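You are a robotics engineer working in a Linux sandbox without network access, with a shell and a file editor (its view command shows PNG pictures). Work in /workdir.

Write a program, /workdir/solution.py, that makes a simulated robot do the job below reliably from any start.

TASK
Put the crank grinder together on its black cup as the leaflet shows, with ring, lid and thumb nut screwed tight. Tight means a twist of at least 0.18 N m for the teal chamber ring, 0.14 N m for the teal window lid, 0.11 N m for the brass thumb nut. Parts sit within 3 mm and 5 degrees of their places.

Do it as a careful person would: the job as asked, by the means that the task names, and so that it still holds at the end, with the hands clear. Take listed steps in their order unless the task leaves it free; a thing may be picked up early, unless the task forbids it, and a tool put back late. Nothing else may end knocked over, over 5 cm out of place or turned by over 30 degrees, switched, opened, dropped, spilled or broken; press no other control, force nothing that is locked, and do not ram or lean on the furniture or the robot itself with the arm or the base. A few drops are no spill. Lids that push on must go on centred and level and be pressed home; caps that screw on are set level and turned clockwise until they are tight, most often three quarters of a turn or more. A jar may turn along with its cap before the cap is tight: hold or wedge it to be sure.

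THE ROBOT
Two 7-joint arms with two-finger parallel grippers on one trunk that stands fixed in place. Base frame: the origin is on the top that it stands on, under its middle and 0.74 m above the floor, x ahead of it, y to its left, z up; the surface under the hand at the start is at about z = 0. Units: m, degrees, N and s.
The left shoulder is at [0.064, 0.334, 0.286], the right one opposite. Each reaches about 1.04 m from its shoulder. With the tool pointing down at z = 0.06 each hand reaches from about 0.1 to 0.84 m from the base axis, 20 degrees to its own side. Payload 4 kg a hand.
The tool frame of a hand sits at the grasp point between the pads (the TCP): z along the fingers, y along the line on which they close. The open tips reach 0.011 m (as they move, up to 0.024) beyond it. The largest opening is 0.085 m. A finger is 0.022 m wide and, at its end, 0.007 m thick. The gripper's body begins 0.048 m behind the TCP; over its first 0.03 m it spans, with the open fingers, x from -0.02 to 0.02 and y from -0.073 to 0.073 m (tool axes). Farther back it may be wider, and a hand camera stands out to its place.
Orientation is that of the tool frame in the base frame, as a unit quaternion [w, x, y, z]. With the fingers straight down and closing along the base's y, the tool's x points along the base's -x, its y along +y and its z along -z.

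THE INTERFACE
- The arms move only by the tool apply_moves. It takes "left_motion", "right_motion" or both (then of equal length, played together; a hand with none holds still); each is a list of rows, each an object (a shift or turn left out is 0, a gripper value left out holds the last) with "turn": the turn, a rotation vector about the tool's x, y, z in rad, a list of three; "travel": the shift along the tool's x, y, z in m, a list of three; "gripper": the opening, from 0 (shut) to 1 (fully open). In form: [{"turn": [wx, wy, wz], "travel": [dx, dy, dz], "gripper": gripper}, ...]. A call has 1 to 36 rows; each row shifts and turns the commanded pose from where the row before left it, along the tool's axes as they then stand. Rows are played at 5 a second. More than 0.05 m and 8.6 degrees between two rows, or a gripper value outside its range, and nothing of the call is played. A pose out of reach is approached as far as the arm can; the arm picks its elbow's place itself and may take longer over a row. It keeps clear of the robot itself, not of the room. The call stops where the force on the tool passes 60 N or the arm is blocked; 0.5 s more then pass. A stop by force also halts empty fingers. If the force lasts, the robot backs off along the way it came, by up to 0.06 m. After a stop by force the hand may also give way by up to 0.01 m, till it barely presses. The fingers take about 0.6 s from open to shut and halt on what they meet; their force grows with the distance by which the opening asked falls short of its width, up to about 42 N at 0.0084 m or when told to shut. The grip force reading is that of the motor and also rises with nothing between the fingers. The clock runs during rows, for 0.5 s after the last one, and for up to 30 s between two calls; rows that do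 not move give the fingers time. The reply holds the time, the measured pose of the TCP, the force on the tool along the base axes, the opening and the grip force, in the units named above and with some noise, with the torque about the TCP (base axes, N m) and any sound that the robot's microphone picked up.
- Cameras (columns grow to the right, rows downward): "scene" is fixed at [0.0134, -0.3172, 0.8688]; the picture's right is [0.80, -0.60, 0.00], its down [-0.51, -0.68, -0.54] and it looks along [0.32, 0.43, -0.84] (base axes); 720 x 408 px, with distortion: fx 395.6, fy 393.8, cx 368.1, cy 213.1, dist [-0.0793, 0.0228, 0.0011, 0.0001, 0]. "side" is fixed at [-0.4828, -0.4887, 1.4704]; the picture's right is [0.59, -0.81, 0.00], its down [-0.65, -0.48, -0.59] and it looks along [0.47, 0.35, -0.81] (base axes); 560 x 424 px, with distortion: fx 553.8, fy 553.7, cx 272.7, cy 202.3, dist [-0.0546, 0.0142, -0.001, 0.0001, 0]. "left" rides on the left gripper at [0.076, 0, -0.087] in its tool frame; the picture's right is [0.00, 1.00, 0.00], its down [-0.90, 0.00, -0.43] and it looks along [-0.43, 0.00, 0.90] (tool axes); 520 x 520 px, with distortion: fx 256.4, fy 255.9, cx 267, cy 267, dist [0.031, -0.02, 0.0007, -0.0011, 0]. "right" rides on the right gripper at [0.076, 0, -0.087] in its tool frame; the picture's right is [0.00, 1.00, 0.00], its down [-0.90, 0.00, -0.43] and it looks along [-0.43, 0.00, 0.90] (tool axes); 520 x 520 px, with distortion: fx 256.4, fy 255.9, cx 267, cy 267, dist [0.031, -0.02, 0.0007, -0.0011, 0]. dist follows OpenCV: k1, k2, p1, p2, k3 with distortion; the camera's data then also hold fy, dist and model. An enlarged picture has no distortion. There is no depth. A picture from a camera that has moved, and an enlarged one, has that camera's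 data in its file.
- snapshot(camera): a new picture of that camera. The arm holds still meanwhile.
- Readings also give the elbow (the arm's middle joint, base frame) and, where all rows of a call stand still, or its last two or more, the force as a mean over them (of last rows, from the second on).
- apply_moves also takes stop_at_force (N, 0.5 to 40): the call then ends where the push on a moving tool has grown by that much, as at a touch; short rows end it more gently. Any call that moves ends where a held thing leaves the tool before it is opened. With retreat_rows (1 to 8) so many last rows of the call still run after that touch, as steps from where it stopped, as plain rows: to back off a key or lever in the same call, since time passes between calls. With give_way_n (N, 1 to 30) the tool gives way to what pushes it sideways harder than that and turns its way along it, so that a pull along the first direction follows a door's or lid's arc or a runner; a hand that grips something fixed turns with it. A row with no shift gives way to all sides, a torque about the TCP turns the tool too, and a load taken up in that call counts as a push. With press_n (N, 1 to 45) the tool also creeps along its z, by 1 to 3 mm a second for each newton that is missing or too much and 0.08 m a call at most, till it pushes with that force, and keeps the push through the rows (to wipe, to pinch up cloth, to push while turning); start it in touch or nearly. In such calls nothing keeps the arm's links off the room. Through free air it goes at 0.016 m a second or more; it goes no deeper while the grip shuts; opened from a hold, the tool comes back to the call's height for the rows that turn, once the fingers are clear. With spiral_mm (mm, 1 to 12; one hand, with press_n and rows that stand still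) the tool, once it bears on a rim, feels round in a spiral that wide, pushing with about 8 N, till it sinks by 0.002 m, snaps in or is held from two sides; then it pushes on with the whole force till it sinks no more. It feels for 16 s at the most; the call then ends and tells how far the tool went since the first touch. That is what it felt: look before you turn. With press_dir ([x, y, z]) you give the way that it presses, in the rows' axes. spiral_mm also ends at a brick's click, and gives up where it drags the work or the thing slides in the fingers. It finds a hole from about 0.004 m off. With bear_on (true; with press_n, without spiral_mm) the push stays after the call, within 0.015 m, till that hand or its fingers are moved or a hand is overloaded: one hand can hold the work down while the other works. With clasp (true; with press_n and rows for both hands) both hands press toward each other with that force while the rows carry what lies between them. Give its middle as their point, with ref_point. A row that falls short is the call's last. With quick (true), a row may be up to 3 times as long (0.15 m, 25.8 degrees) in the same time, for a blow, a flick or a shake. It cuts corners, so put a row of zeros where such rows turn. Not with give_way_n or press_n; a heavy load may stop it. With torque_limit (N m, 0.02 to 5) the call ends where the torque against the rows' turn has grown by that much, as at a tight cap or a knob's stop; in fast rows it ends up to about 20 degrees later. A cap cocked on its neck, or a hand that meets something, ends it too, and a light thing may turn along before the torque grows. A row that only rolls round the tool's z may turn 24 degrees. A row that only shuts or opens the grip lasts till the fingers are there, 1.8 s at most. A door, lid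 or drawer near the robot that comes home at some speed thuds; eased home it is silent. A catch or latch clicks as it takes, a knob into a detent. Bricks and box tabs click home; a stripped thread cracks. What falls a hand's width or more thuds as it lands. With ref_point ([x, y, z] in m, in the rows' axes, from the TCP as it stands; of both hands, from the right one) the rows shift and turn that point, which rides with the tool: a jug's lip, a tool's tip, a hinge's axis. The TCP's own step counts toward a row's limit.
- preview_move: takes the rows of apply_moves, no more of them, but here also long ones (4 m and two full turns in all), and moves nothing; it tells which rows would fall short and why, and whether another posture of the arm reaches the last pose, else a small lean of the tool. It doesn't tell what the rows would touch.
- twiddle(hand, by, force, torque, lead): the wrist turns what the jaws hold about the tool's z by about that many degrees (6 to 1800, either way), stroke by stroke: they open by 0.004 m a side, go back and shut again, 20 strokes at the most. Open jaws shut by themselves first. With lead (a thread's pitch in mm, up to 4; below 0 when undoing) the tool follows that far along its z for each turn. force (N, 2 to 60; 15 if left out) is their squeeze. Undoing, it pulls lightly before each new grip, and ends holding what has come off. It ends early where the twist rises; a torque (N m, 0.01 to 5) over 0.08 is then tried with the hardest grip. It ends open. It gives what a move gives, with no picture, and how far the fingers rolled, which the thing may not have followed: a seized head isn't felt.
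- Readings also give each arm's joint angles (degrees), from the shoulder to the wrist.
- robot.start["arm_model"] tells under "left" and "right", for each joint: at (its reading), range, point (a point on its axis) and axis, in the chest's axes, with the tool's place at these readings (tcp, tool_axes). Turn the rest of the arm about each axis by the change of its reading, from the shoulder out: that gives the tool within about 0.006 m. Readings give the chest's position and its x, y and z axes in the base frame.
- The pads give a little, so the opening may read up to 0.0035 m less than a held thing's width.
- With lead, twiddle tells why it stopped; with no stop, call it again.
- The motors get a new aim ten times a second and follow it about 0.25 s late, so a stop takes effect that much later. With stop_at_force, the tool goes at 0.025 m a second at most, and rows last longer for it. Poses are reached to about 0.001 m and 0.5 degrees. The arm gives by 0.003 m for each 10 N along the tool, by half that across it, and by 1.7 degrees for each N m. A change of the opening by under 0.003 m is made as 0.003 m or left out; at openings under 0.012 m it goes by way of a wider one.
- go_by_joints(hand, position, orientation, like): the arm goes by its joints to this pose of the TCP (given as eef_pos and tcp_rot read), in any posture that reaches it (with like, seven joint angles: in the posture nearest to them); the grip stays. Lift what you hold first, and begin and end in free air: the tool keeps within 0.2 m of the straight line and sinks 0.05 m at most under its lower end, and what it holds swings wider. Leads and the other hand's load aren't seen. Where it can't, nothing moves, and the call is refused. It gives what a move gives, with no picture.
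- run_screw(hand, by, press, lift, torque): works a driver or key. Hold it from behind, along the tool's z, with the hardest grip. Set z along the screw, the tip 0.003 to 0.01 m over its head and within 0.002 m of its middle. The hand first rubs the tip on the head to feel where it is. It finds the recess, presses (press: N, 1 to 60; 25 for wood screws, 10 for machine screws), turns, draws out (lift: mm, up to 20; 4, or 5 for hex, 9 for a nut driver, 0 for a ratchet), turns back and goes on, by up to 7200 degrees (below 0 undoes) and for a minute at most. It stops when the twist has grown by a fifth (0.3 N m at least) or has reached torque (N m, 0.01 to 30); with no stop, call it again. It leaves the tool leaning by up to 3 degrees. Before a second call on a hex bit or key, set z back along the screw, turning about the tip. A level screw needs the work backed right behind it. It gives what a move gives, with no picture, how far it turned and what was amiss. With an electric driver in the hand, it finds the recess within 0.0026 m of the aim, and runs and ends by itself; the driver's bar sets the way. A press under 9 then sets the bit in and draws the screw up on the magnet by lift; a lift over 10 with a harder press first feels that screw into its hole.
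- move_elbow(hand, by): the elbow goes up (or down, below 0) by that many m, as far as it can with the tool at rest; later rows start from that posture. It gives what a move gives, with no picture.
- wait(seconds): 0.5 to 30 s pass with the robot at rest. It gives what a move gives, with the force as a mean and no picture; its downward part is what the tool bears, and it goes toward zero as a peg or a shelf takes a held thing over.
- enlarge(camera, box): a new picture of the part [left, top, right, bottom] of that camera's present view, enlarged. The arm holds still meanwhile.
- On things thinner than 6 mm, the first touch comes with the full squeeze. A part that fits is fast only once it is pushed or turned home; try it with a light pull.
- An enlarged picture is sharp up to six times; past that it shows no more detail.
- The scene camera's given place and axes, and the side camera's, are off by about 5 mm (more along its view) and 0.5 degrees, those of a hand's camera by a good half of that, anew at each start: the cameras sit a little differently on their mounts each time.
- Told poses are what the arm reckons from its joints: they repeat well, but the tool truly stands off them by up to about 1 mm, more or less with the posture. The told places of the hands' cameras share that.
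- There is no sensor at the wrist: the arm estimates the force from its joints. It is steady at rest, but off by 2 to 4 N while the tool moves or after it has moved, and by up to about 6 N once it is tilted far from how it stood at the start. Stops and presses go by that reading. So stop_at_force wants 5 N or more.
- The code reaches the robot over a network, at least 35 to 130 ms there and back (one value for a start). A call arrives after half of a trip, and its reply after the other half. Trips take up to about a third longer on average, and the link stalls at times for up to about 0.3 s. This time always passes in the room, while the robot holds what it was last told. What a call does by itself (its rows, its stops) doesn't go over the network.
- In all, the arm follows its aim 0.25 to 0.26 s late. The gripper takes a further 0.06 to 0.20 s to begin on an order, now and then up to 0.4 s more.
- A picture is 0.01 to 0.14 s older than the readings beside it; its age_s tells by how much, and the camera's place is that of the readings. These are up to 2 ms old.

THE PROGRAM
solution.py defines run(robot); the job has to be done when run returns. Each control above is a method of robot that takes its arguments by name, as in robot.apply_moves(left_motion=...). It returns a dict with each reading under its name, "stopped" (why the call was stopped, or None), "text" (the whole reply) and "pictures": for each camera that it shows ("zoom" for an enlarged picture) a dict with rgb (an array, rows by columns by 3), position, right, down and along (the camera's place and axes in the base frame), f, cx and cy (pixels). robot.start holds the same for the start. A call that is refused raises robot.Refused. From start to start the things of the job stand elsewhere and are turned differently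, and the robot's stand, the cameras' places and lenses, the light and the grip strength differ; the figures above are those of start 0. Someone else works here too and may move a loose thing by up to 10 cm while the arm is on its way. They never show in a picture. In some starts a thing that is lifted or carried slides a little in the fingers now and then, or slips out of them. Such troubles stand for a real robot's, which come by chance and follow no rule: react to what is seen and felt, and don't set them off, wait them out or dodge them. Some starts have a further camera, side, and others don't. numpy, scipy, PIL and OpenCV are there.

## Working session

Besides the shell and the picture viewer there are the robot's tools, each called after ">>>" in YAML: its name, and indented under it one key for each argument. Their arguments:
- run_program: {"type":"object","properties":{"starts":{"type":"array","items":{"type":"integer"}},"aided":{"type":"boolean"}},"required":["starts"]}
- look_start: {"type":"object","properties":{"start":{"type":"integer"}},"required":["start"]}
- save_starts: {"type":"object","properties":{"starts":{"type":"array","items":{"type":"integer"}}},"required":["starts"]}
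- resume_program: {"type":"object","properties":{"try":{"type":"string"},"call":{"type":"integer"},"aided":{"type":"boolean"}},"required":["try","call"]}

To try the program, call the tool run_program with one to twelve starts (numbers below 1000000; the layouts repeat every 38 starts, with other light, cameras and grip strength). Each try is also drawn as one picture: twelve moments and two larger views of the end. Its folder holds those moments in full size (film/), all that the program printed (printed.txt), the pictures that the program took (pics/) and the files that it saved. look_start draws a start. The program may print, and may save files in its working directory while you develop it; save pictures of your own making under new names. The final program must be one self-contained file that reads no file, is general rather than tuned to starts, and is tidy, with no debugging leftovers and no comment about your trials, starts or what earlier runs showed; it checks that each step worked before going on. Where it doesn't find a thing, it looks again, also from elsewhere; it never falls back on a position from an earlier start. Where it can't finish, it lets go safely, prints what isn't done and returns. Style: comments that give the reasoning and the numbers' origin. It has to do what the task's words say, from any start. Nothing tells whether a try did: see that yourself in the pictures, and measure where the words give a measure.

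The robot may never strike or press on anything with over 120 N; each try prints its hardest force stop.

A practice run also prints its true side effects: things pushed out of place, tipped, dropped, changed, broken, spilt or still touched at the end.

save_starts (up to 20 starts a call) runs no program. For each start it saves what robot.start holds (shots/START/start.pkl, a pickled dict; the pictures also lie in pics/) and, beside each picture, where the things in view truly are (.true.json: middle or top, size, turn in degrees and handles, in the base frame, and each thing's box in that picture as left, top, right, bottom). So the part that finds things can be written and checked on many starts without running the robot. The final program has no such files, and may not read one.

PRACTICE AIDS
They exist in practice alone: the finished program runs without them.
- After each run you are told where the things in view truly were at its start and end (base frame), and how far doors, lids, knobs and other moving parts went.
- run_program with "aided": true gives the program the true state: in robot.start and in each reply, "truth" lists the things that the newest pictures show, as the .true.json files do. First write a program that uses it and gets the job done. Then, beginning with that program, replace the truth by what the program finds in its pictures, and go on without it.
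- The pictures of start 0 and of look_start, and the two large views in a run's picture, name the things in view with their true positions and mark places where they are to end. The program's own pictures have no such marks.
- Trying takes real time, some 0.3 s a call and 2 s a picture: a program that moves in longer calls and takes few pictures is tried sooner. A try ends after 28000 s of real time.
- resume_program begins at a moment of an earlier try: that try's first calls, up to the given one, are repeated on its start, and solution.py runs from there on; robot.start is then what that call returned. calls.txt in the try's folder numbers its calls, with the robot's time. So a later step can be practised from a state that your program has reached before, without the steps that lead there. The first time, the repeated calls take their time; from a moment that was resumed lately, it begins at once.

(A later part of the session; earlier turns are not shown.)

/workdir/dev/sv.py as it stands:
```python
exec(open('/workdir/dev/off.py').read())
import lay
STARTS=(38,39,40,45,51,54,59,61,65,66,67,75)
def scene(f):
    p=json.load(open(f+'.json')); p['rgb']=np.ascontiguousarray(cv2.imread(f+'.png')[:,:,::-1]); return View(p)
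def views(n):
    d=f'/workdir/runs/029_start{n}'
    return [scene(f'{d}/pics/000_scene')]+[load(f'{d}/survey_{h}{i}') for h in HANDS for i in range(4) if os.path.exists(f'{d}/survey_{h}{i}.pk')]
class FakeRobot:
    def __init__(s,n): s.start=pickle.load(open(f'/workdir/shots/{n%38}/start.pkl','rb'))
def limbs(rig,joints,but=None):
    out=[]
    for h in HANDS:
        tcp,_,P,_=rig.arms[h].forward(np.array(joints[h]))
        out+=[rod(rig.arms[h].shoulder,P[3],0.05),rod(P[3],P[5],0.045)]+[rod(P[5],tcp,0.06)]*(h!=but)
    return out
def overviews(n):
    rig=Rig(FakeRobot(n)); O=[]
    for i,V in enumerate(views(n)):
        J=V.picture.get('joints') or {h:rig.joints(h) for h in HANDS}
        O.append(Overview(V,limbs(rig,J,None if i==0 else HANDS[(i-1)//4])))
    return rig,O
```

```bash
cd /workdir && cat src/k_build.py src/l_screw.py
```

```text
# ---------------------------------------------------------------- building the stack

# The wrist rolls 175 degrees to either side of having its camera away from the shoulder.
HALF_STROKE = 140.0
# The arm gives 1 mm for 1.8 N, so a pose 4 mm too low presses with about 7 N.
PRESS = 0.004
# Pitches of the holding hand. At 80 degrees its body clears the table with the pads 60 mm up.
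STACK_PITCH, KNOB_PITCH = 80.0, 85.0


def stack_grip(point, yaw):
    return grip_pose(point, yaw, STACK_PITCH, CUP.width, 0.01)


def knob_grip(site, yaw):
    """The holder faces the shaft across the knob, with its 22 mm pads just over the crank's arm."""
    return grip_pose(site + (CRANK.seat + 0.02) * UP - CRANK_ARM * toward(yaw), yaw, KNOB_PITCH, KNOB_WIDTH, 0.01)


class Building(Handling):
    """Choosing where to build, and putting each part on."""

    def bearing(self, hand):
        return heading(self.site - self.rig.arms[hand].shoulder)

    def holds(self, part, site):
        """Ways for one hand to hold the stack from the side while the other turns the part: the
        holder's poses short of and at its grip, and each holder's bonus.

        The cup turns on the table long before a thread is tight, and the jaws are too bulky to
        take it there, so for ring and lid the stack is lifted, as little as will do. For the nut
        it is the crank's knob that has to be held."""
        rig = self.rig
        extras = [0.0] if part is NUT else [0.0, 0.015, 0.03, 0.05]
        ways = np.array([(yaw, extra) for yaw in np.arange(0, 360, 10.0) for extra in extras])
        grips = np.array([knob_grip(site, yaw) if part is NUT else stack_grip(site + (0.06 + extra) * UP, yaw) for yaw, extra in ways])
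        tops = np.array([[pose_at(site + 0.125 * UP, yaw + turn) for turn in range(-45, 46, 15)] for yaw, _ in ways])
        bonus = []
        for holder in HANDS:
            turner = OTHER[holder]
            # The two forearms and upper arms, the last twelve balls of each, have to pass each other too.
            (a, a_radii), (b, b_radii) = (rig.arms[hand].balls(rig.arms[hand].upright(poses, hand == holder), FULL_GAP)
                                          for hand, poses in ((holder, grips), (turner, tops[:, 3])))
            apart = (norm(a[:, -12:, None] - b[:, None, -12:]) - a_radii[-12:, None] - b_radii[-12:]).min((1, 2))
            marks = np.repeat(rig.rate(turner, tops[::len(extras)], RING.width + LET_GO, self.furniture), len(extras))
            bonus.append(np.where(apart > 0.03, marks + 30 * np.minimum(apart, 0.15) - 100 * ways[:, 1] - 19.5, -np.inf))
        return np.array([[backed(grip, 0.06), grip] for grip in grips]), np.array(bonus)

    def rate_site(self, site):
        """The least of the marks for the work that is done there, 15 at best."""
        marks = []
        loose = self.obstacles(self.others(CUP))
        for hand in HANDS:
            yaws = heading(site - self.rig.arms[hand].shoulder) + np.linspace(-HALF_STROKE, HALF_STROKE, 15)
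            poses = np.array([[pose_at(site + height * UP, yaw) for yaw in yaws for height in (0.045, 0.14)]])
            marks.append(self.rig.rate(hand, poses, RING.width + LET_GO, loose)[0])
        for part, obstacles in ((RING, loose), (NUT, self.furniture)):
            poses, bonus = self.holds(part, site)
            marks.append((np.array([self.rig.rate(hand, poses, FULL_GAP, obstacles, flip=True) for hand in HANDS]) + bonus).max())
        return min(marks) - 150 * max(0.065 - self.room(site, self.others(CUP)), 0)

    def choose_site(self):
        """The cup's own place if there is room to work there, else the first place that has."""
        site, best = self.site, self.rate_site(self.site) + 1
        order = 20 * norm(SITES - vec(0.3, 0, 0)) - 150 * np.minimum(self.room(SITES, self.others(CUP)), 0.075)
        for other in SITES[np.argsort(order)[:40]]:
            if best > 9.5:
                break
            site, best = max((site, best), (other, self.rate_site(other)), key=lambda pair: pair[1])
        if best == -np.inf:
            raise Trouble("there is no place where both arms can work")
        return site

    def place_cup(self):
        if CUP not in self.spots:
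            self.locate(CUP)
        site = self.choose_site()
        if norm(site - self.spots[CUP].point) > 0.001 or self.spots[CUP].tilt > 0:
            hand = self.fetch(CUP) if self.spots[CUP].tilt > STANDING else self.pick(CUP)[0]
            self.set_down(hand, site[None], [0.0])
        if self.spots[CUP].tilt > STANDING:
            raise Trouble("the cup does not stand")
        self.built = [CUP]

    def see_stack(self, hand):
        """Measures where the stack stands."""
        fit = self.eyes.fit(hand, self.marker, [self.spots[self.marker]], 0.008, leeway(self.marker))
        if not self.convincing(fit, self.marker):
            raise Trouble("the stack is not where it was")
        self.record(self.marker, standing(np.r_[fit.spot.point[:2], self.spots[self.marker].point[2]]))
        return fit

    def shaft_yaw(self, fit):
        """The turn of the rotor's square, from the picture in which the stack was measured."""
        tracer, yaws = Tracer(fit.tracer.view, SHAFT), np.arange(0, 90, 1.0)
        scores = [np.sqrt(np.minimum(tracer.profiles(standing(self.spots[ROTOR].point, yaw), 1)[3], 0.15)).mean() for yaw in yaws]
        return yaws[np.argmax(scores)]

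    def deliveries(self, hand):
        """For each yaw the poses beside the stack (low, high, and with the camera over the stack)
        and over it."""
        part, inside = self.held[hand]
        top, aside = self.top(self.built) + 0.012, 0.08 + CRANK_ARM * (part is CRANK)
        return np.array([[inside.level(self.site + height * UP - back * toward(yaw), yaw)
                          for height, back in ((OVERHEAD, aside), (top, aside), (top, 0.07), (top, 0))]
                         for yaw in self.bearing(hand) + np.arange(HALF_STROKE, -HALF_STROKE - 1, -20)])

    def put_on(self, part):
        """Sets a part on the stack; one with a thread gets its first turn with that."""
        rig, hand = self.rig, self.fetch(part)
        poses = self.deliveries(hand)
        # A thread gets the longest first stroke from the first of the yaws.
        row = self.go([hand], poses, part.width + LET_GO, self.built, -0.05 * np.arange(len(poses)))[1]
        rig.glide(hand, polyline(poses[row, :3], 0.015))
        for _ in range(4):
            fit = self.see_stack(hand)
            if not self.regard(hand) or self.carried(hand).tilt > 15:
                raise Trouble(f"the {part.name} has shifted too far in the fingers")
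            inside, aside = self.held[hand][1], rig.aims[hand].copy()
            yaw, top = aside[3], max(self.carried(hand).point[2], self.top(self.built) + 0.01)
            if part is CRANK:
                yaw += wrap(self.shaft_yaw(fit) - inside.carried(inside.level(self.site, yaw)).yaw, 90.0)
            rig.line(hand, inside.level(self.site + top * UP, yaw), 0.015)
            rig.settle(hand)
            rig.line(hand, inside.level(self.site + (top - 0.007) * UP, yaw), 0.004)
            # A part that misses its bore or pin stands at least 3 mm high.
            if self.lower(hand, inside.level(self.site + (part.seat + part.thread) * UP, yaw)) < 0.002:
                break
            rig.shift(hand, (top - self.carried(hand).point[2]) * UP, 0.005)
            rig.line(hand, aside, 0.015)
        else:
            raise Trouble(f"the {part.name} does not go on")
        if self.empty(hand):
            raise Trouble(f"the {part.name} has left the fingers")
        if part.thread:
            self.spots[part] = self.carried(hand)
            self.built.append(part)
            self.turn(hand, -HALF_STROKE - wrap(rig.aims[hand][3] - self.bearing(hand)))
            self.release(hand)
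        else:
            self.release(hand)
            self.rise(hand)
            self.check(hand, part)
            self.built.append(part)

    def see_top(self, hand, part):
        """Measures the place, height and tilt of a part on the stack."""
        if part is CRANK:
            # Until the nut holds it, the crank hangs toward its knob by 5 to 10 degrees.
            guesses = [guess for yaw in np.arange(0, 360, 6.0) for guess in
                       standing(self.site + part.seat * UP, yaw).variants(turns=np.outer([0, 5, 10], toward(yaw + 90)))]
        else:
            guesses = standing(self.site + part.seat * UP).variants(np.arange(-0.002, part.thread + 0.0041, 0.002))
        fit = self.eyes.fit(hand, part, guesses, 0.005, leeway(part, 0.003, 0.03))
        if not self.convincing(fit, part):
            raise Trouble(f"the {part.name} is not seen on the stack")
        return fit.spot

    def check(self, hand, part):
        """The task allows 3 mm and 5 degrees; a fit is good to 1 mm and 1 degree."""
        spot = self.see_top(hand, part)
        # A loose crank hangs askew; one that has missed its square stands 8 mm high.
        height, tilt = (0.004, 14) if part is CRANK and NUT not in self.built else (0.002, 4)
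        if abs(spot.point[2] - part.seat) > height or spot.tilt > tilt:
            raise Trouble(f"the {part.name} does not sit home")
        self.spots[part] = standing(self.site + part.seat * UP, spot.yaw)

    def turn(self, hand, angle):
        """Turns the held part about its own axis while pressing it down."""
        rig, axis = self.rig, self.carried(hand).point
        pressed = shifted(rig.aims[hand], -PRESS * UP)
        stopped = rig.glide(hand, [turned(pressed, axis, step) for step in np.linspace(0, angle, int(abs(angle) / 8) + 2)])
        rig.relax(hand)
        if stopped:
            raise Trouble(f"turning was stopped: {stopped}")


# ---------------------------------------------------------------- screwing

class Screwing(Building):
    """Running threads down with one hand and tightening them with two."""

    def roll_to(self, hand, yaw):
        """Rolls the open, upright hand to the yaw, the way round that the wrist allows."""
        rig = self.rig
        rig.line(hand, pose_at(rig.aims[hand][:3], rig.aims[hand][3]))
        angle = wrap(yaw - self.bearing(hand)) - wrap(rig.aims[hand][3] - self.bearing(hand))
        count = int(abs(angle) / 20) + 1
        rig.play(hand, [{"turn": [0.0, 0.0, -np.radians(angle) / count]}] * count + [{}])
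        rig.settle(hand)

    def hover(self, hands, yaws, alone=True):
        """Brings one of the hands over the stack, at one of the yaws."""
        poses = np.array([[pose_at(self.site + (self.top(self.built) + 0.03) * UP, yaw)] for yaw in yaws])
        return self.go(hands, poses, FULL_GAP, self.spots, alone=alone)[0]

    def take_top(self, hand, part):
        """Shuts the fingers, which stand round or over the top part, on it. Returns how far it
        stands above its seat."""
        rig = self.rig
        guesses = standing(self.site + part.seat * UP).variants(np.arange(-0.002, part.thread + 0.0041, 0.002))
        fit = self.eyes.fit(hand, part, guesses, 0.005, leeway(part, 0.003))
        if fit.support < SEEN:
            raise Trouble(f"the {part.name} is not seen on the stack")
        self.record(part, fit.spot)
        rig.set_gap(hand, part.width + LET_GO)
        goal = self.grasp(part.grip, fit.spot, rig.aims[hand][3])
        rig.line(hand, raised(goal, rig.aims[hand][2]))
        rig.line(hand, goal, 0.008)
        rig.set_gap(hand, SHUT)
        if not self.grips(hand, part.width):
            rig.set_gap(hand, part.width + LET_GO)
            raise Trouble(f"the fingers missed the {part.name}")
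        self.held[hand] = part, fit.spot.within(rig.pose(hand))
        return fit.spot.point[2] - part.seat

    def run_down(self, part):
        """Screws with one hand until the part sinks no more. The table's friction holds the stack
        against a free thread, and lets it turn along once the part is seated."""
        near = [hand for hand in HANDS if norm(self.rig.aims[hand][:3] - self.spots[part].point) < 0.05]
        hand = near[0] if near else self.hover(HANDS, range(0, 360, 30))
        lead, heights = part.pitch * 2 * HALF_STROKE / 360, [np.inf, np.inf]
        for _ in range(int(part.thread / lead) + 5):
            self.roll_to(hand, self.bearing(hand) + HALF_STROKE)
            heights.append(self.take_top(hand, part))
            self.turn(hand, -2 * HALF_STROKE)
            self.release(hand)
            if heights[-1] < 0.3 * lead or heights[-3] - heights[-1] < 0.5 * lead:
                break
        self.rise(hand)
        if heights[-1] > part.thread - 0.001:
            self.built.remove(part)
            raise Trouble(f"the {part.name}'s thread does not catch")

    def take_stations(self, part):
        """Brings the holder up to the stack from the side and the turner over it, with its camera
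        away from the holder. Returns them and the holder's grip."""
        self.refresh()
        poses, bonus = self.holds(part, self.site)
        gap = KNOB_WIDTH + 0.025 if part is NUT else FULL_GAP
        holder, row = self.go(HANDS, poses, gap, self.others(*self.built), bonus, flip=True)
        self.rig.set_gap(holder, gap)
        grip = poses[row, 1]
        return holder, self.hover([OTHER[holder]], [grip[3] + 40], alone=False), grip

    def back_off(self, holder):
        self.rig.set_gap(holder, self.rig.gap(holder) + 0.025)
        self.rig.line(holder, backed(self.rig.aims[holder], 0.06), 0.015)

    def wind(self, turner, sweep, piece, twist):
        """Turns clockwise piece by piece, and yields the twists that were felt so far."""
        axis, felt = self.carried(turner).point, []
        for _ in range(int(sweep / piece)):
            self.rig.glide(turner, [turned(self.rig.aims[turner], axis, -piece * share) for share in (0.5, 1)])
            felt.append(twist())
            yield felt

    def tighten(self, part):
        """Tightens the ring against the cup or the lid against the ring, with the stack lifted."""
        rig = self.rig
        holder, turner, grip = self.take_stations(part)
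        # The pads are 22 mm broad: at these heights on the stack they touch the one part below.
        pad = 0.002 if part is RING else 0.03
        self.take_top(turner, part)
        rig.shift(turner, ((grip - stack_grip(self.site, grip[3]))[2] - pad) * UP, 0.008)
        if not self.regard(turner):
            raise Trouble("the stack has shifted in the fingers")
        rig.line(holder, stack_grip(self.carried(turner).point + (pad - part.seat) * UP, grip[3]), 0.01)
        rig.set_gap(holder, SHUT)
        if not self.grips(holder, CUP.width):
            raise Trouble("the holding hand missed the stack")
        for stroke in range(6):
            if stroke:
                rig.set_gap(turner, part.width + LET_GO)
                self.roll_to(turner, grip[3] + 40)
                rig.set_gap(turner, SHUT)
            rig.call("wait", seconds=0.5)
            rest = rig.state[turner + "_torque"][2]
            # The turning wrist reads up to 0.2 N m too much, so it takes 0.65 N m once, or 0.38 N m
            # for 12 degrees on end: that is where a weak grip slips on the rim.
            if any(felt[-1] > 0.65 or sum(felt[-6:]) > 6 * 0.38
                   for felt in self.wind(turner, 80, 2, lambda: rig.state[turner + "_torque"][2] - rest)):
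                break
        else:
            raise Trouble(f"the {part.name} does not get tight")
        self.back_off(holder)
        self.land(turner, self.site + part.seat * UP)
        self.check(turner, part)
        self.park(turner)
        self.park(holder)

    def present_knob(self, turner, yaw):
        """Brings the knob round to face a holder with that yaw: the seated nut takes the crank
        along. Returns the yaw that the holder then needs."""
        for _ in range(6):
            self.see_stack(turner)
            self.spots[CRANK] = standing(self.site + CRANK.seat * UP, self.see_top(turner, CRANK).yaw)
            ahead = (self.spots[CRANK].yaw - yaw - 170) % 360 - 10
            if ahead < 10:
                return yaw + ahead
            self.roll_to(turner, self.bearing(turner) + min(ahead / 2, HALF_STROKE))
            self.take_top(turner, NUT)
            self.turn(turner, -min(ahead, 2 * HALF_STROKE))
            self.release(turner)
            self.rise(turner)
        raise Trouble("the knob does not come round")

    def centre_crank(self, holder, turner):
        """The square leaves the crank 5.3 degrees of play either way, and the seated nut has clamped
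        it at the clockwise end. So the nut is eased and, while it presses the rotor still, the cage
        takes up its own 5.4 degrees of slack and moves the crank on by 4; tightening adds the rest."""
        rig = self.rig
        rig.shift(turner, -PRESS * UP)
        for hand, angle in ((turner, 30), (holder, 9.5)):
            rig.glide(hand, [turned(rig.aims[hand], self.site, angle * share) for share in np.linspace(0, 1, 8)[1:]])

    def tighten_nut(self):
        """Tightens the nut against the crank. Jaws that stand loosely round the knob, as a cage,
        bear a plain force, and that force times the crank's arm is the twist."""
        rig = self.rig
        holder, turner, grip = self.take_stations(NUT)
        grip = knob_grip(self.site, self.present_knob(turner, grip[3]))
        rig.line(holder, backed(grip, 0.035), 0.01)
        rig.line(holder, grip, 0.007)
        rig.set_gap(holder, SHUT)
        if not self.grips(holder, KNOB_WIDTH):
            raise Trouble("the holding hand missed the knob")
        rig.set_gap(holder, KNOB_WIDTH + 0.004)

        def twist():
            return CRANK_ARM * np.cross(toward(rig.pose(holder)[3]), rig.state[holder + "_wrist_force"])[2]

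        most = 0.0
        for stroke in range(6):
            # Short strokes with the jaws across the crank: slipping pads would let the nut walk out.
            self.roll_to(turner, grip[3] + (22 if stroke else -8))
            rest = twist()
            self.take_top(turner, NUT)
            if not stroke:
                self.centre_crank(holder, turner)
            for felt in self.wind(turner, 45, 5, lambda: twist() - rest):
                # The holder has just moved in the first stroke, which leaves its reading up to 4 N off.
                most = max(most, felt[-1]) if stroke else 0.0
                if most > 0.22:
                    break
            rig.relax(turner)
            self.release(turner)
            if most > 0.22:
                break
        self.back_off(holder)
        self.rise(turner)
        if most < 0.13:
            raise Trouble("the nut does not get tight")
        self.check(turner, NUT)
        self.check(turner, CRANK)
        self.park(turner)
        self.park(holder)
```

```bash
cd /workdir && cat src/m_job.py src/f_parts.py; cat dev/mock.py dev/mockall.sh
```

```text
# ---------------------------------------------------------------- the job

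TRIES = 6


class Job(Screwing):
    """The leaflet's steps in their order, and what is done when one goes wrong."""

    def mount(self, part):
        if not self.built:
            self.place_cup()
        if part not in self.built:
            self.put_on(part)
        if part.thread:
            self.run_down(part)
            self.tighten_nut() if part is NUT else self.tighten(part)

    def let_go(self):
        """Stands down what the hands hold and takes them out of the way."""
        rig = self.rig
        # Fingers from which a part has slipped take a second to shut.
        rig.call("wait", seconds=1.0)
        for hand in HANDS:
            if rig.flipped(hand):
                # A holder may bear the lifted stack, so the turner takes that over first.
                if OTHER[hand] in self.held:
                    rig.set_gap(OTHER[hand], SHUT)
                self.back_off(hand)
        for hand, (part, _) in list(self.held.items()):
            spot = self.carried(hand)
            if self.empty(hand):
                del self.held[hand]
                self.record(part, standing(spot.point * LEVEL + part.seat * (part in self.built) * UP, spot.yaw))
            elif part not in self.built:
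                rig.shift(hand, max(self.top(self.built) + 0.012 - spot.point[2], 0) * UP, 0.005)
                self.put_aside(hand)
            elif spot.point[2] > part.seat + part.thread + 0.005:
                self.land(hand, self.site + part.seat * UP)
            else:
                self.release(hand)
        for hand in HANDS:
            if not rig.flipped(hand):
                self.rise(hand)
        for hand in sorted(HANDS, key=rig.flipped):
            self.park(hand)

    def recover(self, part):
        """Frees the hands, and finds the part in question and the stack anew."""
        self.let_go()
        if part in self.spots and part not in self.built:
            self.locate(part, near=self.spots[part].place(part.middle))
            # A part that has come to rest on the stack hides it.
            if self.spots[part].point[2] > 0.012:
                return
        if self.built:
            self.locate(self.marker, near=self.site)
        # A bare cup that has been moved can still be stood in a better place.
        if self.built == [CUP]:
            self.built = []

    def assemble(self):
        """Returns the parts that are not done."""
        for index, part in enumerate(ORDER):
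            for attempt in range(TRIES):
                try:
                    if attempt:
                        self.recover(part)
                    if not self.explored:
                        self.explore()
                    self.mount(part)
                    break
                except Trouble as trouble:
                    print(f"At the {part.name}: {trouble}.")
            else:
                return ORDER[index:]
        return ()


def run(robot):
    job = Job(robot)
    left = job.assemble()
    if not left:
        print("The grinder is assembled and its three threads are tight.")
        return
    try:
        job.let_go()
    except Trouble as trouble:
        print(f"Letting go: {trouble}.")
    print("Not done: " + ", ".join(part.name for part in left) + ".")


# ---------------------------------------------------------------- the parts

def square(half, z):
    corners = [(half, half), (-half, half), (-half, -half), (half, -half)]
    return [(*a, z, *b, z) for a, b in zip(corners, corners[1:] + corners[:1])]


# Where the pads go on a part (m), how far apart they then are, and whether it is round there.
Grip = namedtuple("Grip", "point width round")


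def grip_at(z, width, x=0.0, is_round=True):
    return Grip(vec(x, 0, z) * MM, width * MM, is_round)


class Part:
    """Sizes in mm, measured on enlarged pictures. patch: least and greatest breadth of its patch of
    colour, and that patch's height; grip: for putting it on; spare: the grip for a part that lies
    over; seat: height of its underside in the finished grinder; bulk: drums (x, radius, height)
    that cover it; thread: its length and pitch; top: the edges by which it is measured when it
    stands; rest: its other edges."""

    def __init__(self, name, colour, patch, grip, spare, seat, bulk, top, rest, thread=(0, 0)):
        self.name, self.colour, self.patch = name, colour, np.array(patch) * MM
        self.grip, self.spare, self.width, self.seat = grip, spare, grip.width, seat * MM
        self.thread, self.pitch = np.array(thread) * MM
        around = toward(np.arange(0, 360, 45.0))
        self.drums = np.array([[vec(x, 0, z) + radius * out for z in (0, height) for out in around] for x, radius, height in bulk]) * MM
        self.height = self.drums[..., 2].max()
        self.middle = vec(spare.point[0], 0, self.patch[2])
        self.span = norm(self.drums - self.middle).max()
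        self.shape = Shape(**top)
        self.whole = Shape(**{kind: top.get(kind, []) + rest.get(kind, []) for kind in {**top, **rest}})

    def top(self, spot):
        return spot.place(self.drums)[..., 2].max()

    def obstacles(self, spot):
        return [drum(rims.mean(0), norm((rims - rims.mean(0))[:, :2]).max(), rims[:, 2].max()) for rims in spot.place(self.drums)]

    def balls(self, spot):
        """Balls of 6 mm radius just inside the part's rims, which are what could strike something."""
        inward = self.drums.mean(1, keepdims=True) - self.drums
        centres = self.drums + 0.006 * (np.sign(inward) * UP + inward * LEVEL / norm(inward * LEVEL)[..., None])
        return np.insert(spot.place(centres.reshape(-1, 3)), 3, 0.006, axis=1)

    def resting(self, axes, point):
        """The spot with these axes whose middle is over the point and whose lowest edge is level with it."""
        return Spot(point - np.r_[(axes @ self.middle)[:2], (self.whole.points @ axes[2]).min()], axes)


# The crank's knob: its distance from the shaft and its thickness.
CRANK_ARM, KNOB_WIDTH = 0.0421, 0.015
CUP = Part("cup", "black", (42, 80, 11), grip_at(9, 56), grip_at(8, 56), 0, [(0, 28, 21)],
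           dict(circles=[(28, 15.5), (21.97, 20.35), (22.8, 21.2), (24, 21.3), (24.9, 20.2)],
                tubes=[(22.1, 27.8, 0, 15.3), (22.1, 24.7, 0, 20.1)]),
           dict(circles=[(27.9, 1)], tubes=[(0, 26.8, 0.2, 2)], walls=[(28, 1, 15.5)]))
SCREEN = Part("screen", "yellow", (36, 66, 8), grip_at(11.5, 49), grip_at(8, 49), 17.2, [(0, 24.5, 12.4)],
              dict(circles=[(24.55, 11.7), (23.8, 12.5), (18.42, 12)], tubes=[(18.5, 24.4, 4, 11.6)]),
              dict(circles=[(24.55, 4.3), (21.5, 0.5), (18.42, 0.8)], tubes=[(18.6, 21.3, 0.6, 4)], walls=[(24.55, 4.3, 11.7)]))
RING = Part("ring", "teal", (42, 80, 17), grip_at(18, 56), grip_at(14, 56), 16.2, [(0, 28, 33)],
            dict(circles=[(27.95, 27.5), (21.95, 32.3), (22.8, 33.1), (24, 33.2), (24.7, 32)],
                 tubes=[(22.1, 27.8, 12.5, 27.3), (22.1, 24.6, 12.5, 31.9)]),
            dict(circles=[(27.85, 0.3), (25.4, 0.3), (21.9, 12.3)], tubes=[(25.6, 27.7, 0.4, 12.5)], walls=[(28, 1, 27.5)]), thread=(3.4, 1.5))
PLATE = Part("plate", "red", (36, 66, 10), grip_at(12, 49), grip_at(10, 49), 45.3, [(0, 24.5, 16)],
             dict(circles=[(24.55, 15.25), (22.28, 15.35), (22.9, 16.1), (23.85, 16.2), (1.5, 14.6)], tubes=[(22.4, 24.4, 4, 15.2)]),
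             dict(circles=[(24.55, 4), (21.7, 0), (18.42, 0)], tubes=[(18.5, 21.5, 0.2, 4), (0, 22.4, 4.2, 6)], walls=[(24.55, 4, 15.2)]))
ROTOR = Part("rotor", "purple", (28, 58, 9), grip_at(20, 12), grip_at(9, 43), 52.5, [(0, 21.5, 11), (0, 6, 41)],
             dict(circles=[(21.55, 10.5), (6.05, 21.3), (2, 41.2), (3, 39.9)],
                  tubes=[(0, 21.4, 9, 10.4), (0, 5.9, 0, 21.2), (0, 4.5, 0, 30), (0, 2.9, 0, 39.8)]),
             dict(circles=[(21.55, 8.7), (6, 0), (3, 0)], walls=[(6.05, 11, 21.3), (3, 30, 39.9)]))
LID = Part("lid", "teal", (42, 80, 13), grip_at(13, 56), grip_at(11, 56), 44.8, [(0, 28, 22.5)],
           dict(circles=[(28, 21.4), (27.1, 22.5), (22.4, 22.5), (9.65, 22.5), (6.62, 22.6)], tubes=[(25.6, 27.7, 0.4, 21.3)]),
           dict(circles=[(27.85, 0.3), (25.4, 0.3)], walls=[(28, 1, 21.4)]), thread=(2.9, 1.5))
CRANK = Part("crank", "black", (7, 28, 20), grip_at(7.5, 18, is_round=False), grip_at(20, 15, 42.1), 74.5,
             [(0, 12, 8), (21, 9, 8), (42, 9, 30.5)],
             dict(circles=[(7.48, 28.15, 42.1), (5.53, 30.5, 42.1)], tubes=[(0, 7.3, 8, 28, 42.1)],
                  lines=square(8.93, 7.7) + square(4.4, 7.7) + [(10, y, 7.35, 46, y, 7.35) for y in (-6.8, 6.8)]),
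             dict(lines=square(8.93, 0) + square(4.4, 0) + [(10, y, 0.3, 49, y, 0.3) for y in (-6.8, 6.8)]
                  + [(49, -6.8, z, 49, 6.8, z) for z in (0.3, 7.35)]
                  + [(x, side * y, 0, x, side * y, 7.5) for x, y in ((-8.93, 8.93), (8.93, 8.93), (49, 6.8)) for side in (-1, 1)],
                  walls=[(7.48, 8, 28.15, 42.1)], bars=[(0, 0, 3.85, 8.8, 8.8, 3.7), (28, 0, 3.85, 20.8, 6.7, 3.4)]))
NUT = Part("nut", "yellow", (10, 30, 7), grip_at(11, 20), grip_at(6, 20), 82.3, [(0, 10, 12)],
           dict(circles=[(9.45, 12), (10, 11.1), (3.45, 11.45)], tubes=[(3.6, 9.8, 0, 11)]),
           dict(circles=[(9.45, 0), (10, 0.9), (3.45, 0.55)], walls=[(10, 1, 11)]), thread=(5.8, 1))
# The order of the leaflet's eight steps.
ORDER = (CUP, SCREEN, RING, PLATE, ROTOR, LID, CRANK, NUT)
# The rotor's 8 mm square, which the crank's hole has to meet.
SHAFT = Shape(lines=square(4, 29.9) + square(4, 22), tubes=[(0, 3, 0, 40.5), (0, 3.9, 0, 29)])
# A part that leans by less than this counts as standing; a loose crank on its square hangs by 10 degrees.
STANDING = 14.0


def attitudes(part):
    """Axes for the ways in which a part can lie, some 9 degrees apart. A round part may have any tilt.
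    The crank stands or leans, lies on either side, or rests upside down on its knob and hub."""
    if part is CRANK:
        turns = [(x, y) for x in (-15, 0, 15) for y in (-30, -15, 0, 15)] + [(-90, 0), (90, 0), (0, -154)]
        return [spin(yaw) @ rotation(np.radians([x, y, 0])) for x, y in turns for yaw in np.arange(0, 360, 8.0)]
    return [spin(yaw) @ rotation([0, tilt, 0]) for tilt in np.linspace(0, np.pi, 21)
            for yaw in np.linspace(0, 360, int(1 + 40 * np.sin(tilt)), endpoint=False)]
# kinematic mock: no physics, no pictures; catches python errors and planning dead ends
exec(open('/workdir/dev/t_plan.py').read().split("if __name__")[0])
import traceback
def mm(v): return np.round(np.array(v)*1000,1)
class Stop(Exception): pass
class Mock:
    class Refused(Exception): pass
    def __init__(s,n):
        s.start=FakeRobot(n).start; s.arms={h:Arm(s.start,h) for h in HANDS}; s.q={h:np.array(s.start[h+'_joint angles']) for h in HANDS}; s.gap={h:.085 for h in HANDS}
        s.cmd={}; s.t=0; s.J=None; s.worst=(1,''); s.short=0
        for h in HANDS: t,R,_,_=s.arms[h].forward(s.q[h]); s.cmd[h]=(t,R)
        s.start.update(s.reply())
    def reply(s):
        r=dict(stopped=None,text='every row is in reach',time_s=s.t)
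        for h in HANDS:
            t,R,_,_=s.arms[h].forward(s.q[h]); x,y,z,w=Rotation.from_matrix(R).as_quat()
            r.update({h+'_eef_pos':t.tolist(),h+'_tcp_rot':[w,x,y,z],h+'_joint angles':s.q[h].tolist(),h+'_finger_gap':s.gap[h],h+'_wrist_force':[0,0,0],h+'_torque':[0,0,0]})
        return r
    def apply_moves(s,left_motion=None,right_motion=None,**k):
        h,rows=('left',left_motion) if left_motion else ('right',right_motion); t,R=s.cmd[h]; P=[]
        assert 1<=len(rows)<=36
        for r in rows:
            tr,tu=np.array(r.get('travel',[0,0,0.])),np.array(r.get('turn',[0,0,0.]))
            assert norm(tr)<=.05 and (norm(tu)<=np.radians(8.6) or norm(tu[:2])<1e-6 and norm(tu)<np.radians(24)),(tr,tu)
            P.append(pose_of(t+R@tr/2,R@rotation(tu/2))); t,R=t+R@tr,R@rotation(tu); P.append(pose_of(t,R))
            if 'gripper' in r: s.gap[h]=r['gripper']*.085
        q=s.arms[h].follow(s.q[h],np.array(P)[None])[0]; ok=np.isfinite(q).all(1); lim=np.minimum(q-s.arms[h].range[:,0],s.arms[h].range[:,1]-q).min(1)
        who=[f.name for f in traceback.extract_stack() if 'src' in f.filename and f.name not in('call','play','glide','line','shift')][-3:]
        if not ok.all() or lim.min()<0: raise Stop(f"SHORT {h} {who} {np.round(q[np.nanargmin(lim) if ok.all() else ok.sum()-1])}")
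        s.q[h]=q[ok][-1] if ok.any() else s.q[h]; s.cmd[h]=(t,R); s.t+=.2*len(rows)+.6
        if s.J and s.J.explored and ok.any():
            c=s.J.rig.clearance(h,q[ok],s.gap[h],s.J.furniture,None,(s.q[OTHER[h]],s.gap[OTHER[h]])).min()
            if c<s.worst[0] and 'set_gap' not in who: s.worst=(c,who)
        return s.reply()
    def preview_move(s,**k): return s.reply()
    def wait(s,seconds): s.t+=seconds; return s.reply()
    def go_by_joints(s,hand,position,orientation,like):
        w,x,y,z=orientation; R=Rotation.from_quat([x,y,z,w]).as_matrix(); p=pose_of(np.array(position),R)
        s.q[hand]=s.arms[hand].follow(np.array(like),np.array([[p,p,p]]))[0,-1]; s.cmd[hand]=(np.array(position),R); s.t+=6; s.leaps=getattr(s,'leaps',0)+1; return s.reply()
class MJob(Job):
    def __init__(s,n):
        super().__init__(Mock(n)); s.n=n; s.rig.robot.J=s; s.true=job(n); s.cy=0.
        s.eyes.fit=lambda hand,part,guesses,*a:Fit(guesses[len(guesses)//2] if len(guesses)!=1 else guesses[0],1.,None)
        s.eyes.zoom=lambda hand,*a:namedtuple('V','origin')(s.rig.pose(hand)[:3]+axes_of(s.rig.pose(hand))@CAMERA)
    def overview(s,hand): return None
    def explore(s):
        for hand in HANDS: s.rig.shift(hand,max(0.315-s.rig.pose(hand)[2],0)*UP,0.03)
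        for hand in sorted(HANDS,key=lambda hand:-SIDE[hand]*s.rig.pose(hand)[1]): s.park(hand)
        s.furniture=s.true.furniture; s.spots=dict(s.true.spots); s.explored=True
        for p in ORDER:
            if p not in s.spots: s.spots[p]=standing(SITES[s.room(SITES,s.spots).argmax()])
    def refresh(s):
        for hand in HANDS: s.park(hand)
    def locate(s,part,overviews=None,near=None):
        spot=s.spots[part]; views=[]
        if part in s.built: return
        for _ in range(3): views.append(s.eyes.zoom(s.look_at(spot.place(part.middle),0.1,earlier=views)))
    def release(s,hand):
        part,spot=s.held[hand][0],s.carried(hand); super().release(hand)
        if spot.tilt>STANDING:
            print(f'   released {part.name} at tilt {spot.tilt:.0f} lean {norm(s.rig.pose(hand)[4:]):.0f}')
            if spot.tilt>60 and part in (LID,RING,NUT): s.fall=part.resting(spin(heading(spot.axes[:,2]))@rotation([0,np.pi/2,0]),spot.place(part.middle)*LEVEL)
    def land(s,hand,*a):
        part=s.held[hand][0]; s.fall=None; super().land(hand,*a)
        if s.fall: s.spots[part]=s.fall
    def grips(s,hand,width): s.rig.robot.gap[hand]=width; s.rig.state[hand+'_finger_gap']=width; return True
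    def empty(s,hand): return False
    def shaft_yaw(s,fit): return 20.
    def see_top(s,hand,part): return standing(s.site+part.seat*UP,s.cy)
    def take_top(s,hand,part):
        f=s.eyes.fit; s.eyes.fit=lambda *a:Fit(standing(s.site+part.seat*UP),1.,None); super().take_top(hand,part); s.eyes.fit=f; return 0.
    def turn(s,hand,angle): super().turn(hand,angle); s.cy+=angle
    def wind(s,t,sweep,piece,twist):
        for f in super().wind(t,sweep,piece,twist): pass
        s.k=getattr(s,'k',0)+1; yield [1. if s.k%2==0 else 0.]
def one(n,tumble=None):
    t0=time.time(); j=MJob(n); j.explore(); m=j.rig.robot; msg=''
    if tumble: tumble(j)
    try:
        for p in ORDER: j.mount(p)
    except (Stop,Trouble) as e: msg=f"{p.name}: {e} {[f.name for f in traceback.extract_tb(e.__traceback__) if 'src' in f.filename][1:5] if isinstance(e,Trouble) else ''}"
    if m.worst[0]<0.002: msg+=f' worst {m.worst[0]*1000:.0f} {m.worst[1]}'
    print(f'{n} {msg}' if msg else f'{n}ok',end='\n' if msg else ' ',flush=True); return j
if __name__=='__main__' and 'mock' in sys.argv[0]:
    for n in [int(a) for a in sys.argv[1:]]: one(n)
#!/bin/bash
cd /workdir; export OMP_NUM_THREADS=1 OPENBLAS_NUM_THREADS=1; S=${1:-dev/mock.py}
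python3 $S $(seq 0 2 37) > /tmp/m1.txt 2>&1 & python3 $S $(seq 1 2 37) > /tmp/m2.txt 2>&1; wait; cat /tmp/m1.txt /tmp/m2.txt | cut -c1-220 | head -45
```

```bash
cd /workdir && time dev/mockall.sh; cat dev/t_plan.py | head -40; cat dev/hook.py
```

```text
0ok 2 ring: no arm finds a clear way there ['tighten', 'take_stations', 'go']
4ok 6 nut: SHORT left ['tighten_nut', 'present_knob', 'roll_to'] [  8.  35. -53. 111.  35.  52. 186.] 
8 nut: SHORT left ['mount', 'tighten_nut', 'centre_crank'] [  10.   88.  -12.  146.   58. -104.   51.] 
10 nut: the left arm finds no way out ['tighten_nut', 'park'] worst -0 ['mount', 'tighten_nut', 'back_off']
12  worst -26 ['mount', 'tighten_nut', 'back_off']
14ok 16ok 18 nut: SHORT left ['tighten_nut', 'present_knob', 'roll_to'] [  0.  44. -67. 108.  47.  61. 175.] 
20ok 22 lid: SHORT left ['mount', 'put_on', 'turn'] [  16.   91. -114.  139.   72.  106.  394.] 
24  worst -24 ['mount', 'tighten_nut', 'back_off']
26 nut: the left arm finds no way out ['tighten_nut', 'park'] worst -27 ['mount', 'tighten_nut', 'back_off']
28ok 30ok 32 ring: no arm finds a clear way there ['tighten', 'take_stations', 'go']
34 nut: SHORT left ['mount', 'tighten_nut', 'back_off'] [ -5.  88.  -1. 149.  77. -99.  55.] 
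36  worst -17 ['mount', 'tighten_nut', 'back_off']
1 nut: SHORT left ['mount', 'tighten_nut', 'back_off'] [ -5.  88.  -1. 149.  77. -99.  55.] 
3 ring: no arm finds a clear way there ['tighten', 'take_stations', 'go']
5ok 7ok 9 ring: SHORT right ['mount', 'put_on', 'turn'] [  38.   32.  -25.  133.   37.   22. -177.] 
11ok 13 ring: no arm finds a clear way there ['tighten', 'take_stations', 'go']
15ok 17ok 19  worst -11 ['mount', 'tighten_nut', 'back_off']
21ok 23  worst -24 ['mount', 'tighten_nut', 'back_off']
25 ring: no arm finds a clear way there ['tighten', 'take_stations', 'go']
27 ring: SHORT left ['tighten', '<genexpr>', 'wind'] [ -1.  22. -40. 132.  26.  33. 175.] 
29 nut: the left arm finds no way out ['tighten_nut', 'park'] worst -0 ['mount', 'tighten_nut', 'back_off']
31  worst 1 ['mount', 'tighten_nut', 'back_off']
33 nut: the left arm finds no way out ['tighten_nut', 'park'] worst -0 ['mount', 'tighten_nut', 'back_off']
35 nut: SHORT left ['mount', 'put_on', 'turn'] [ -22.   97. -126.  121.   76.  125.  404.] 
37 ring: SHORT right ['mount', 'run_down', 'turn'] [  38.   30.  -22.  136.   36.   19. -177.] 
exec(open('/workdir/dev/sv.py').read())
def job(n):
    J=Job(FakeRobot(n)); T=lay.truth(n); J.furniture=true_furniture(T)
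    for p in ORDER:
        t=[t for t in T if p.name in t['name']]
        if t: t=t[0]; J.spots[p]=standing(np.array(t['centre'])*LEVEL-(0.0205*toward(t['yaw']) if p is CRANK else 0),t['yaw'] if p is CRANK else 0.)
    return J
if __name__=='__main__':
  for n in ([int(a) for a in sys.argv[1:]] or range(38)):
    J=job(n); t0=time.time(); s=f'{n} '
    if CUP not in J.spots: print(n,'no cup'); continue
    site=J.choose_site(); s+=f'cup {J.site[:2].round(2)} {J.rate_site(J.site):.1f} -> {site[:2].round(2)} {J.rate_site(site):.1f} ({time.time()-t0:.1f}s)'
    for p in ORDER:
        if p not in J.spots: s+=f' {p.name}:?'; continue
        if p is not CUP: J.spots[CUP]=standing(site); J.built=[q for q in ORDER[:ORDER.index(p)]]
        for q in J.built: J.spots[q]=standing(site+q.seat*UP)
        spot=J.spots[p]; ways=J.ways_to_take(p,spot); goals=[J.grasp(g,spot,y,t) for g,y,t in ways]
        poses=np.array([[shifted(goal,(OVERHEAD+0.014-w[0].point[2])*UP),goal] for w,goal in zip(ways,goals)])
        askew=np.degrees(np.arccos(np.clip(-axes_of(poses[:,1])[:,:,2]@spot.axes[:,2],-1,1))); ready=np.array([g is p.grip and t==0 for g,_,t in ways])
        m=np.array([J.rig.rate(h,poses,p.width+.018,J.obstacles(J.others(p))) for h in HANDS]); tot=m+7*ready-askew/5+J.sight(poses[:,0],spot.point,p); i,j=np.unravel_index(tot.argmax(),m.shape)
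        if not ready[j] or m[i,j]<9: s+=f' {p.name}:{"LR"[i]}{ways[j][2]:.0f}{"" if ways[j][0] is p.grip else "k"}/{m[i,j]:.1f}'
    print(s)
import traceback, os
JOB=[None]; K=[0]; TRUTH={}; LOG=open('log.txt','w'); _print=print
def log(*a):
    j=JOB[0]; _print(f"[{j.rig.state['time_s']:.0f}]" if j else '',*a,flush=True,file=LOG)
def print(*a): log('!!',*a); _print(f"[{JOB[0].rig.state['time_s']:.0f}]",*a,flush=True)
def mm(v): return np.round(np.array(v)*1000,1)
def tr(*names):
    return ' '.join(f"{n}{tuple(TRUTH[n]['centre'])}y{TRUTH[n]['yaw']:.0f}t{TRUTH[n]['tilt']}z{TRUTH[n]['foot_top_z'][0]}" for n in names if n in TRUTH)
def wrapm(cls,name,before=None,after=None):
    f=getattr(cls,name)
    def g(self,*a,**k):
        if before: before(self,*a,**k)
        r=f(self,*a,**k)
        if after: after(r,self,*a,**k)
        return r
    setattr(cls,name,g)
def nm(a): return [getattr(x,'name',None) or (np.round(x,3).tolist() if isinstance(x,(np.ndarray,float)) and np.size(x)<7 else x if isinstance(x,(str,int)) else '.') for x in a]
NCALL=[0]
def _call(r,s,name,**k):
    NCALL[0]+=1
    for t in r.get('truth') or []:
        for n in NAMES:
            if t['name'].endswith(n) or (n=='screen' and 'screen' in t['name']) or (n=='plate' and 'plate' in t['name']): TRUTH[n]=t
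    if r.get('stopped'): log('   stopped:',r['stopped'][:100],'call',NCALL[0])
    for l in r.get('text','').split('\n'):
        if 'sound' in l.lower() or 'thud' in l or 'click' in l or 'crack' in l: log('   SOUND',l[:120])
wrapm(Rig,'call',after=_call)
def _fit(r,s,hand,part,guesses,*a):
    K[0]+=1; v=r.tracer.view; n=f'v{K[0]:03d}_{part.name}'
    dump(v.picture,n,pose=v.tool,mount=s.mounts.get(hand),gap=r.tracer.gap,spot=tuple(r.spot),guesses=[tuple(g) for g in guesses],part=part.name,args=a,truth=dict(TRUTH))
    t=TRUTH.get(part.name); e=''
    if t: e=f" true-err {mm(r.spot.point-(np.array(t['centre'])*LEVEL-(0.0205*toward(t['yaw']) if part is CRANK else 0)+t['foot_top_z'][0]*UP))} t{t['tilt']}"+(f" dyaw {wrap(r.spot.yaw-t['yaw']):.1f}" if part is CRANK else '')
    log(f' fit {n} {hand[0]} su {r.support:.2f} at {mm(r.spot.point)} tilt {r.spot.tilt:.1f}'+e)
wrapm(Eyes,'fit',after=_fit)
wrapm(Eyes,'calibrate',after=lambda r,s,h,f:log('mount',h,mm(s.mounts[h])))
def _init(r,s,robot): JOB[0]=s
wrapm(Bench,'__init__',after=_init)
def _ov(r,s,hand):
    K[0]+=1; dump(r.view.picture,f'v{K[0]:03d}_wide',pose=r.view.tool,mount=s.eyes.mounts.get(hand),joints={h:s.rig.joints(h) for h in HANDS},hand=hand,truth=dict(TRUTH))
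wrapm(Bench,'overview',after=_ov)
def state(s,name):
    pickle.dump(dict(spots={p.name:tuple(v) for p,v in s.spots.items()},built=[p.name for p in s.built],held={h:(p.name,tuple(v)) for h,(p,v) in s.held.items()},mounts=s.eyes.mounts,aims=s.rig.aims,furn=FURN,
        first={h:({k:v for k,v in f.picture.items() if k!='rgb'},f.tool) for h,f in s.eyes.first.items()},call=NCALL[0],model=s.rig.robot.start['arm_model'],reading={k:v for k,v in s.rig.state.items() if k not in('pictures',)}),open(f'state_{NCALL[0]}_{name}.pk','wb'))
FURN={}
_fl,_fc=find_leaflet,find_cartons
def find_leaflet(o): r=_fl(o); FURN['leaflet']=r; log('leaflet',r); return r
def find_cartons(o,f): r=_fc(o,f); FURN['cartons']=r; log('cartons',[(c[:2].round(3).tolist(),round(y),np.round(z[:2],2).tolist()) for c,y,z in r]); return r
for n in ('place_cup','put_on','run_down','tighten','tighten_nut','recover'):
    wrapm(Job,n,before=lambda s,*a,n=n,**k:(log('##',n,nm(a),'call',NCALL[0]),state(s,n+''.join('_'+x.name for x in a if hasattr(x,'name')))))
for n in ('pick','put_aside','locate','let_go','examine'):
    wrapm(Job,n,before=lambda s,*a,n=n,**k:log('#',n,nm(a)))
wrapm(Job,'choose_site',after=lambda r,s:log('site',r,'cup',s.site))
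wrapm(Bench,'go',after=lambda r,s,*a,**k:log('  go',r[0],np.round(s.rig.pose(r[0]),3),'q',s.rig.joints(r[0]).round().astype(int)))
wrapm(Job,'lower',before=lambda s,h,p:log('  lower from',mm(s.rig.pose(h)[:3]-p[:3]),'miss',mm(s.rig.miss(h))),after=lambda r,s,h,p:log('  lowered',mm(s.rig.pose(h)[:3]-p[:3]),'tilt',round(s.carried(h).tilt),'F',s.rig.state[h+'_wrist_force']))
wrapm(Job,'grips',after=lambda r,s,h,w:log('  gap',h,mm(s.rig.gap(h)),'N',s.rig.state[h+'_grip_force'],r))
wrapm(Job,'take_top',after=lambda r,s,h,p,*a:log('  top height',mm(r),tr(p.name,'cup') if p is not NUT else tr('nut','crank','rotor')))
_fly=find_lying
def find_lying(part,views,point,radius):
    K[0]+=1; n=f'x{K[0]:03d}_{part.name}'; t0=time.process_time()
    for i,v in enumerate(views): dump(v.picture,f'{n}_{i}',pose=v.tool,origin=v.origin,axes=v.axes,part=part.name,point=point,radius=radius,truth=dict(TRUTH))
    r=_fly(part,views,point,radius)
    log(f' lying {n} su {r.support:.2f} at {mm(r.spot.place(part.middle))} tilt {r.spot.tilt:.0f} cpu {time.process_time()-t0:.0f} true',tr(part.name)); return r
find_lying.orig=_fly
_wind=Job.wind
def wind(s,t,sweep,piece,twist):
    h=OTHER[t]; W=[]; f=lambda v:' '.join(f'{x:.2f}' for x in v); nut=s.held[t][0] is NUT
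    def rd():
        F,T=(np.array(s.rig.state[h+n]) for n in ('_wrist_force','_torque'))
        W.append((-T[2]-np.cross(s.rig.pose(h)[:3]-s.site,F)[2],s.rig.gap(t),s.rig.gap(h)))
    def truth():
        if 'truth' in s.rig.robot.start: s.rig.call('snapshot',camera=t); log('  truth',tr('cup','ring','lid') if not nut else tr('nut','crank','rotor'))
    truth(); rd(); felt=[]
    try:
        for felt in _wind(s,t,sweep,piece,twist):
            rd(); yield felt
    finally:
        w=np.array(W); log('  wind',f(felt),'' if nut else '\n   holder '+f(w[1:,0]-w[0,0]),'\n     gaps',*mm(w[[0,-1],1]),'| h',*mm(w[[0,-1],2])); truth()
Job.wind=wind
_run=run
def run(robot):
    t0=time.time()
    try: _run(robot)
    except Exception: _print(traceback.format_exc()[-600:]); log(traceback.format_exc())
    print('END calls',NCALL[0],'real',round(time.time()-t0),'cpu',round(time.process_time()))
real	1m44.672s
user	3m23.834s
sys	0m0.514s
```

```bash
cd /workdir; grep -l move_elbow -r dev runs/*/calls.txt 2>/dev/null | head; grep -h -i -E "short|limit|reach" runs/03[0-6]*/log.txt | cut -c1-200 | sort | uniq -c | sort -rn | head
```

```text
dev/src_old2/d_rig.py
dev/e10.py
runs/029_start38/calls.txt
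runs/029_start39/calls.txt
runs/029_start40/calls.txt
runs/029_start45/calls.txt
runs/029_start51/calls.txt
runs/029_start54/calls.txt
runs/029_start59/calls.txt
runs/029_start61/calls.txt
```

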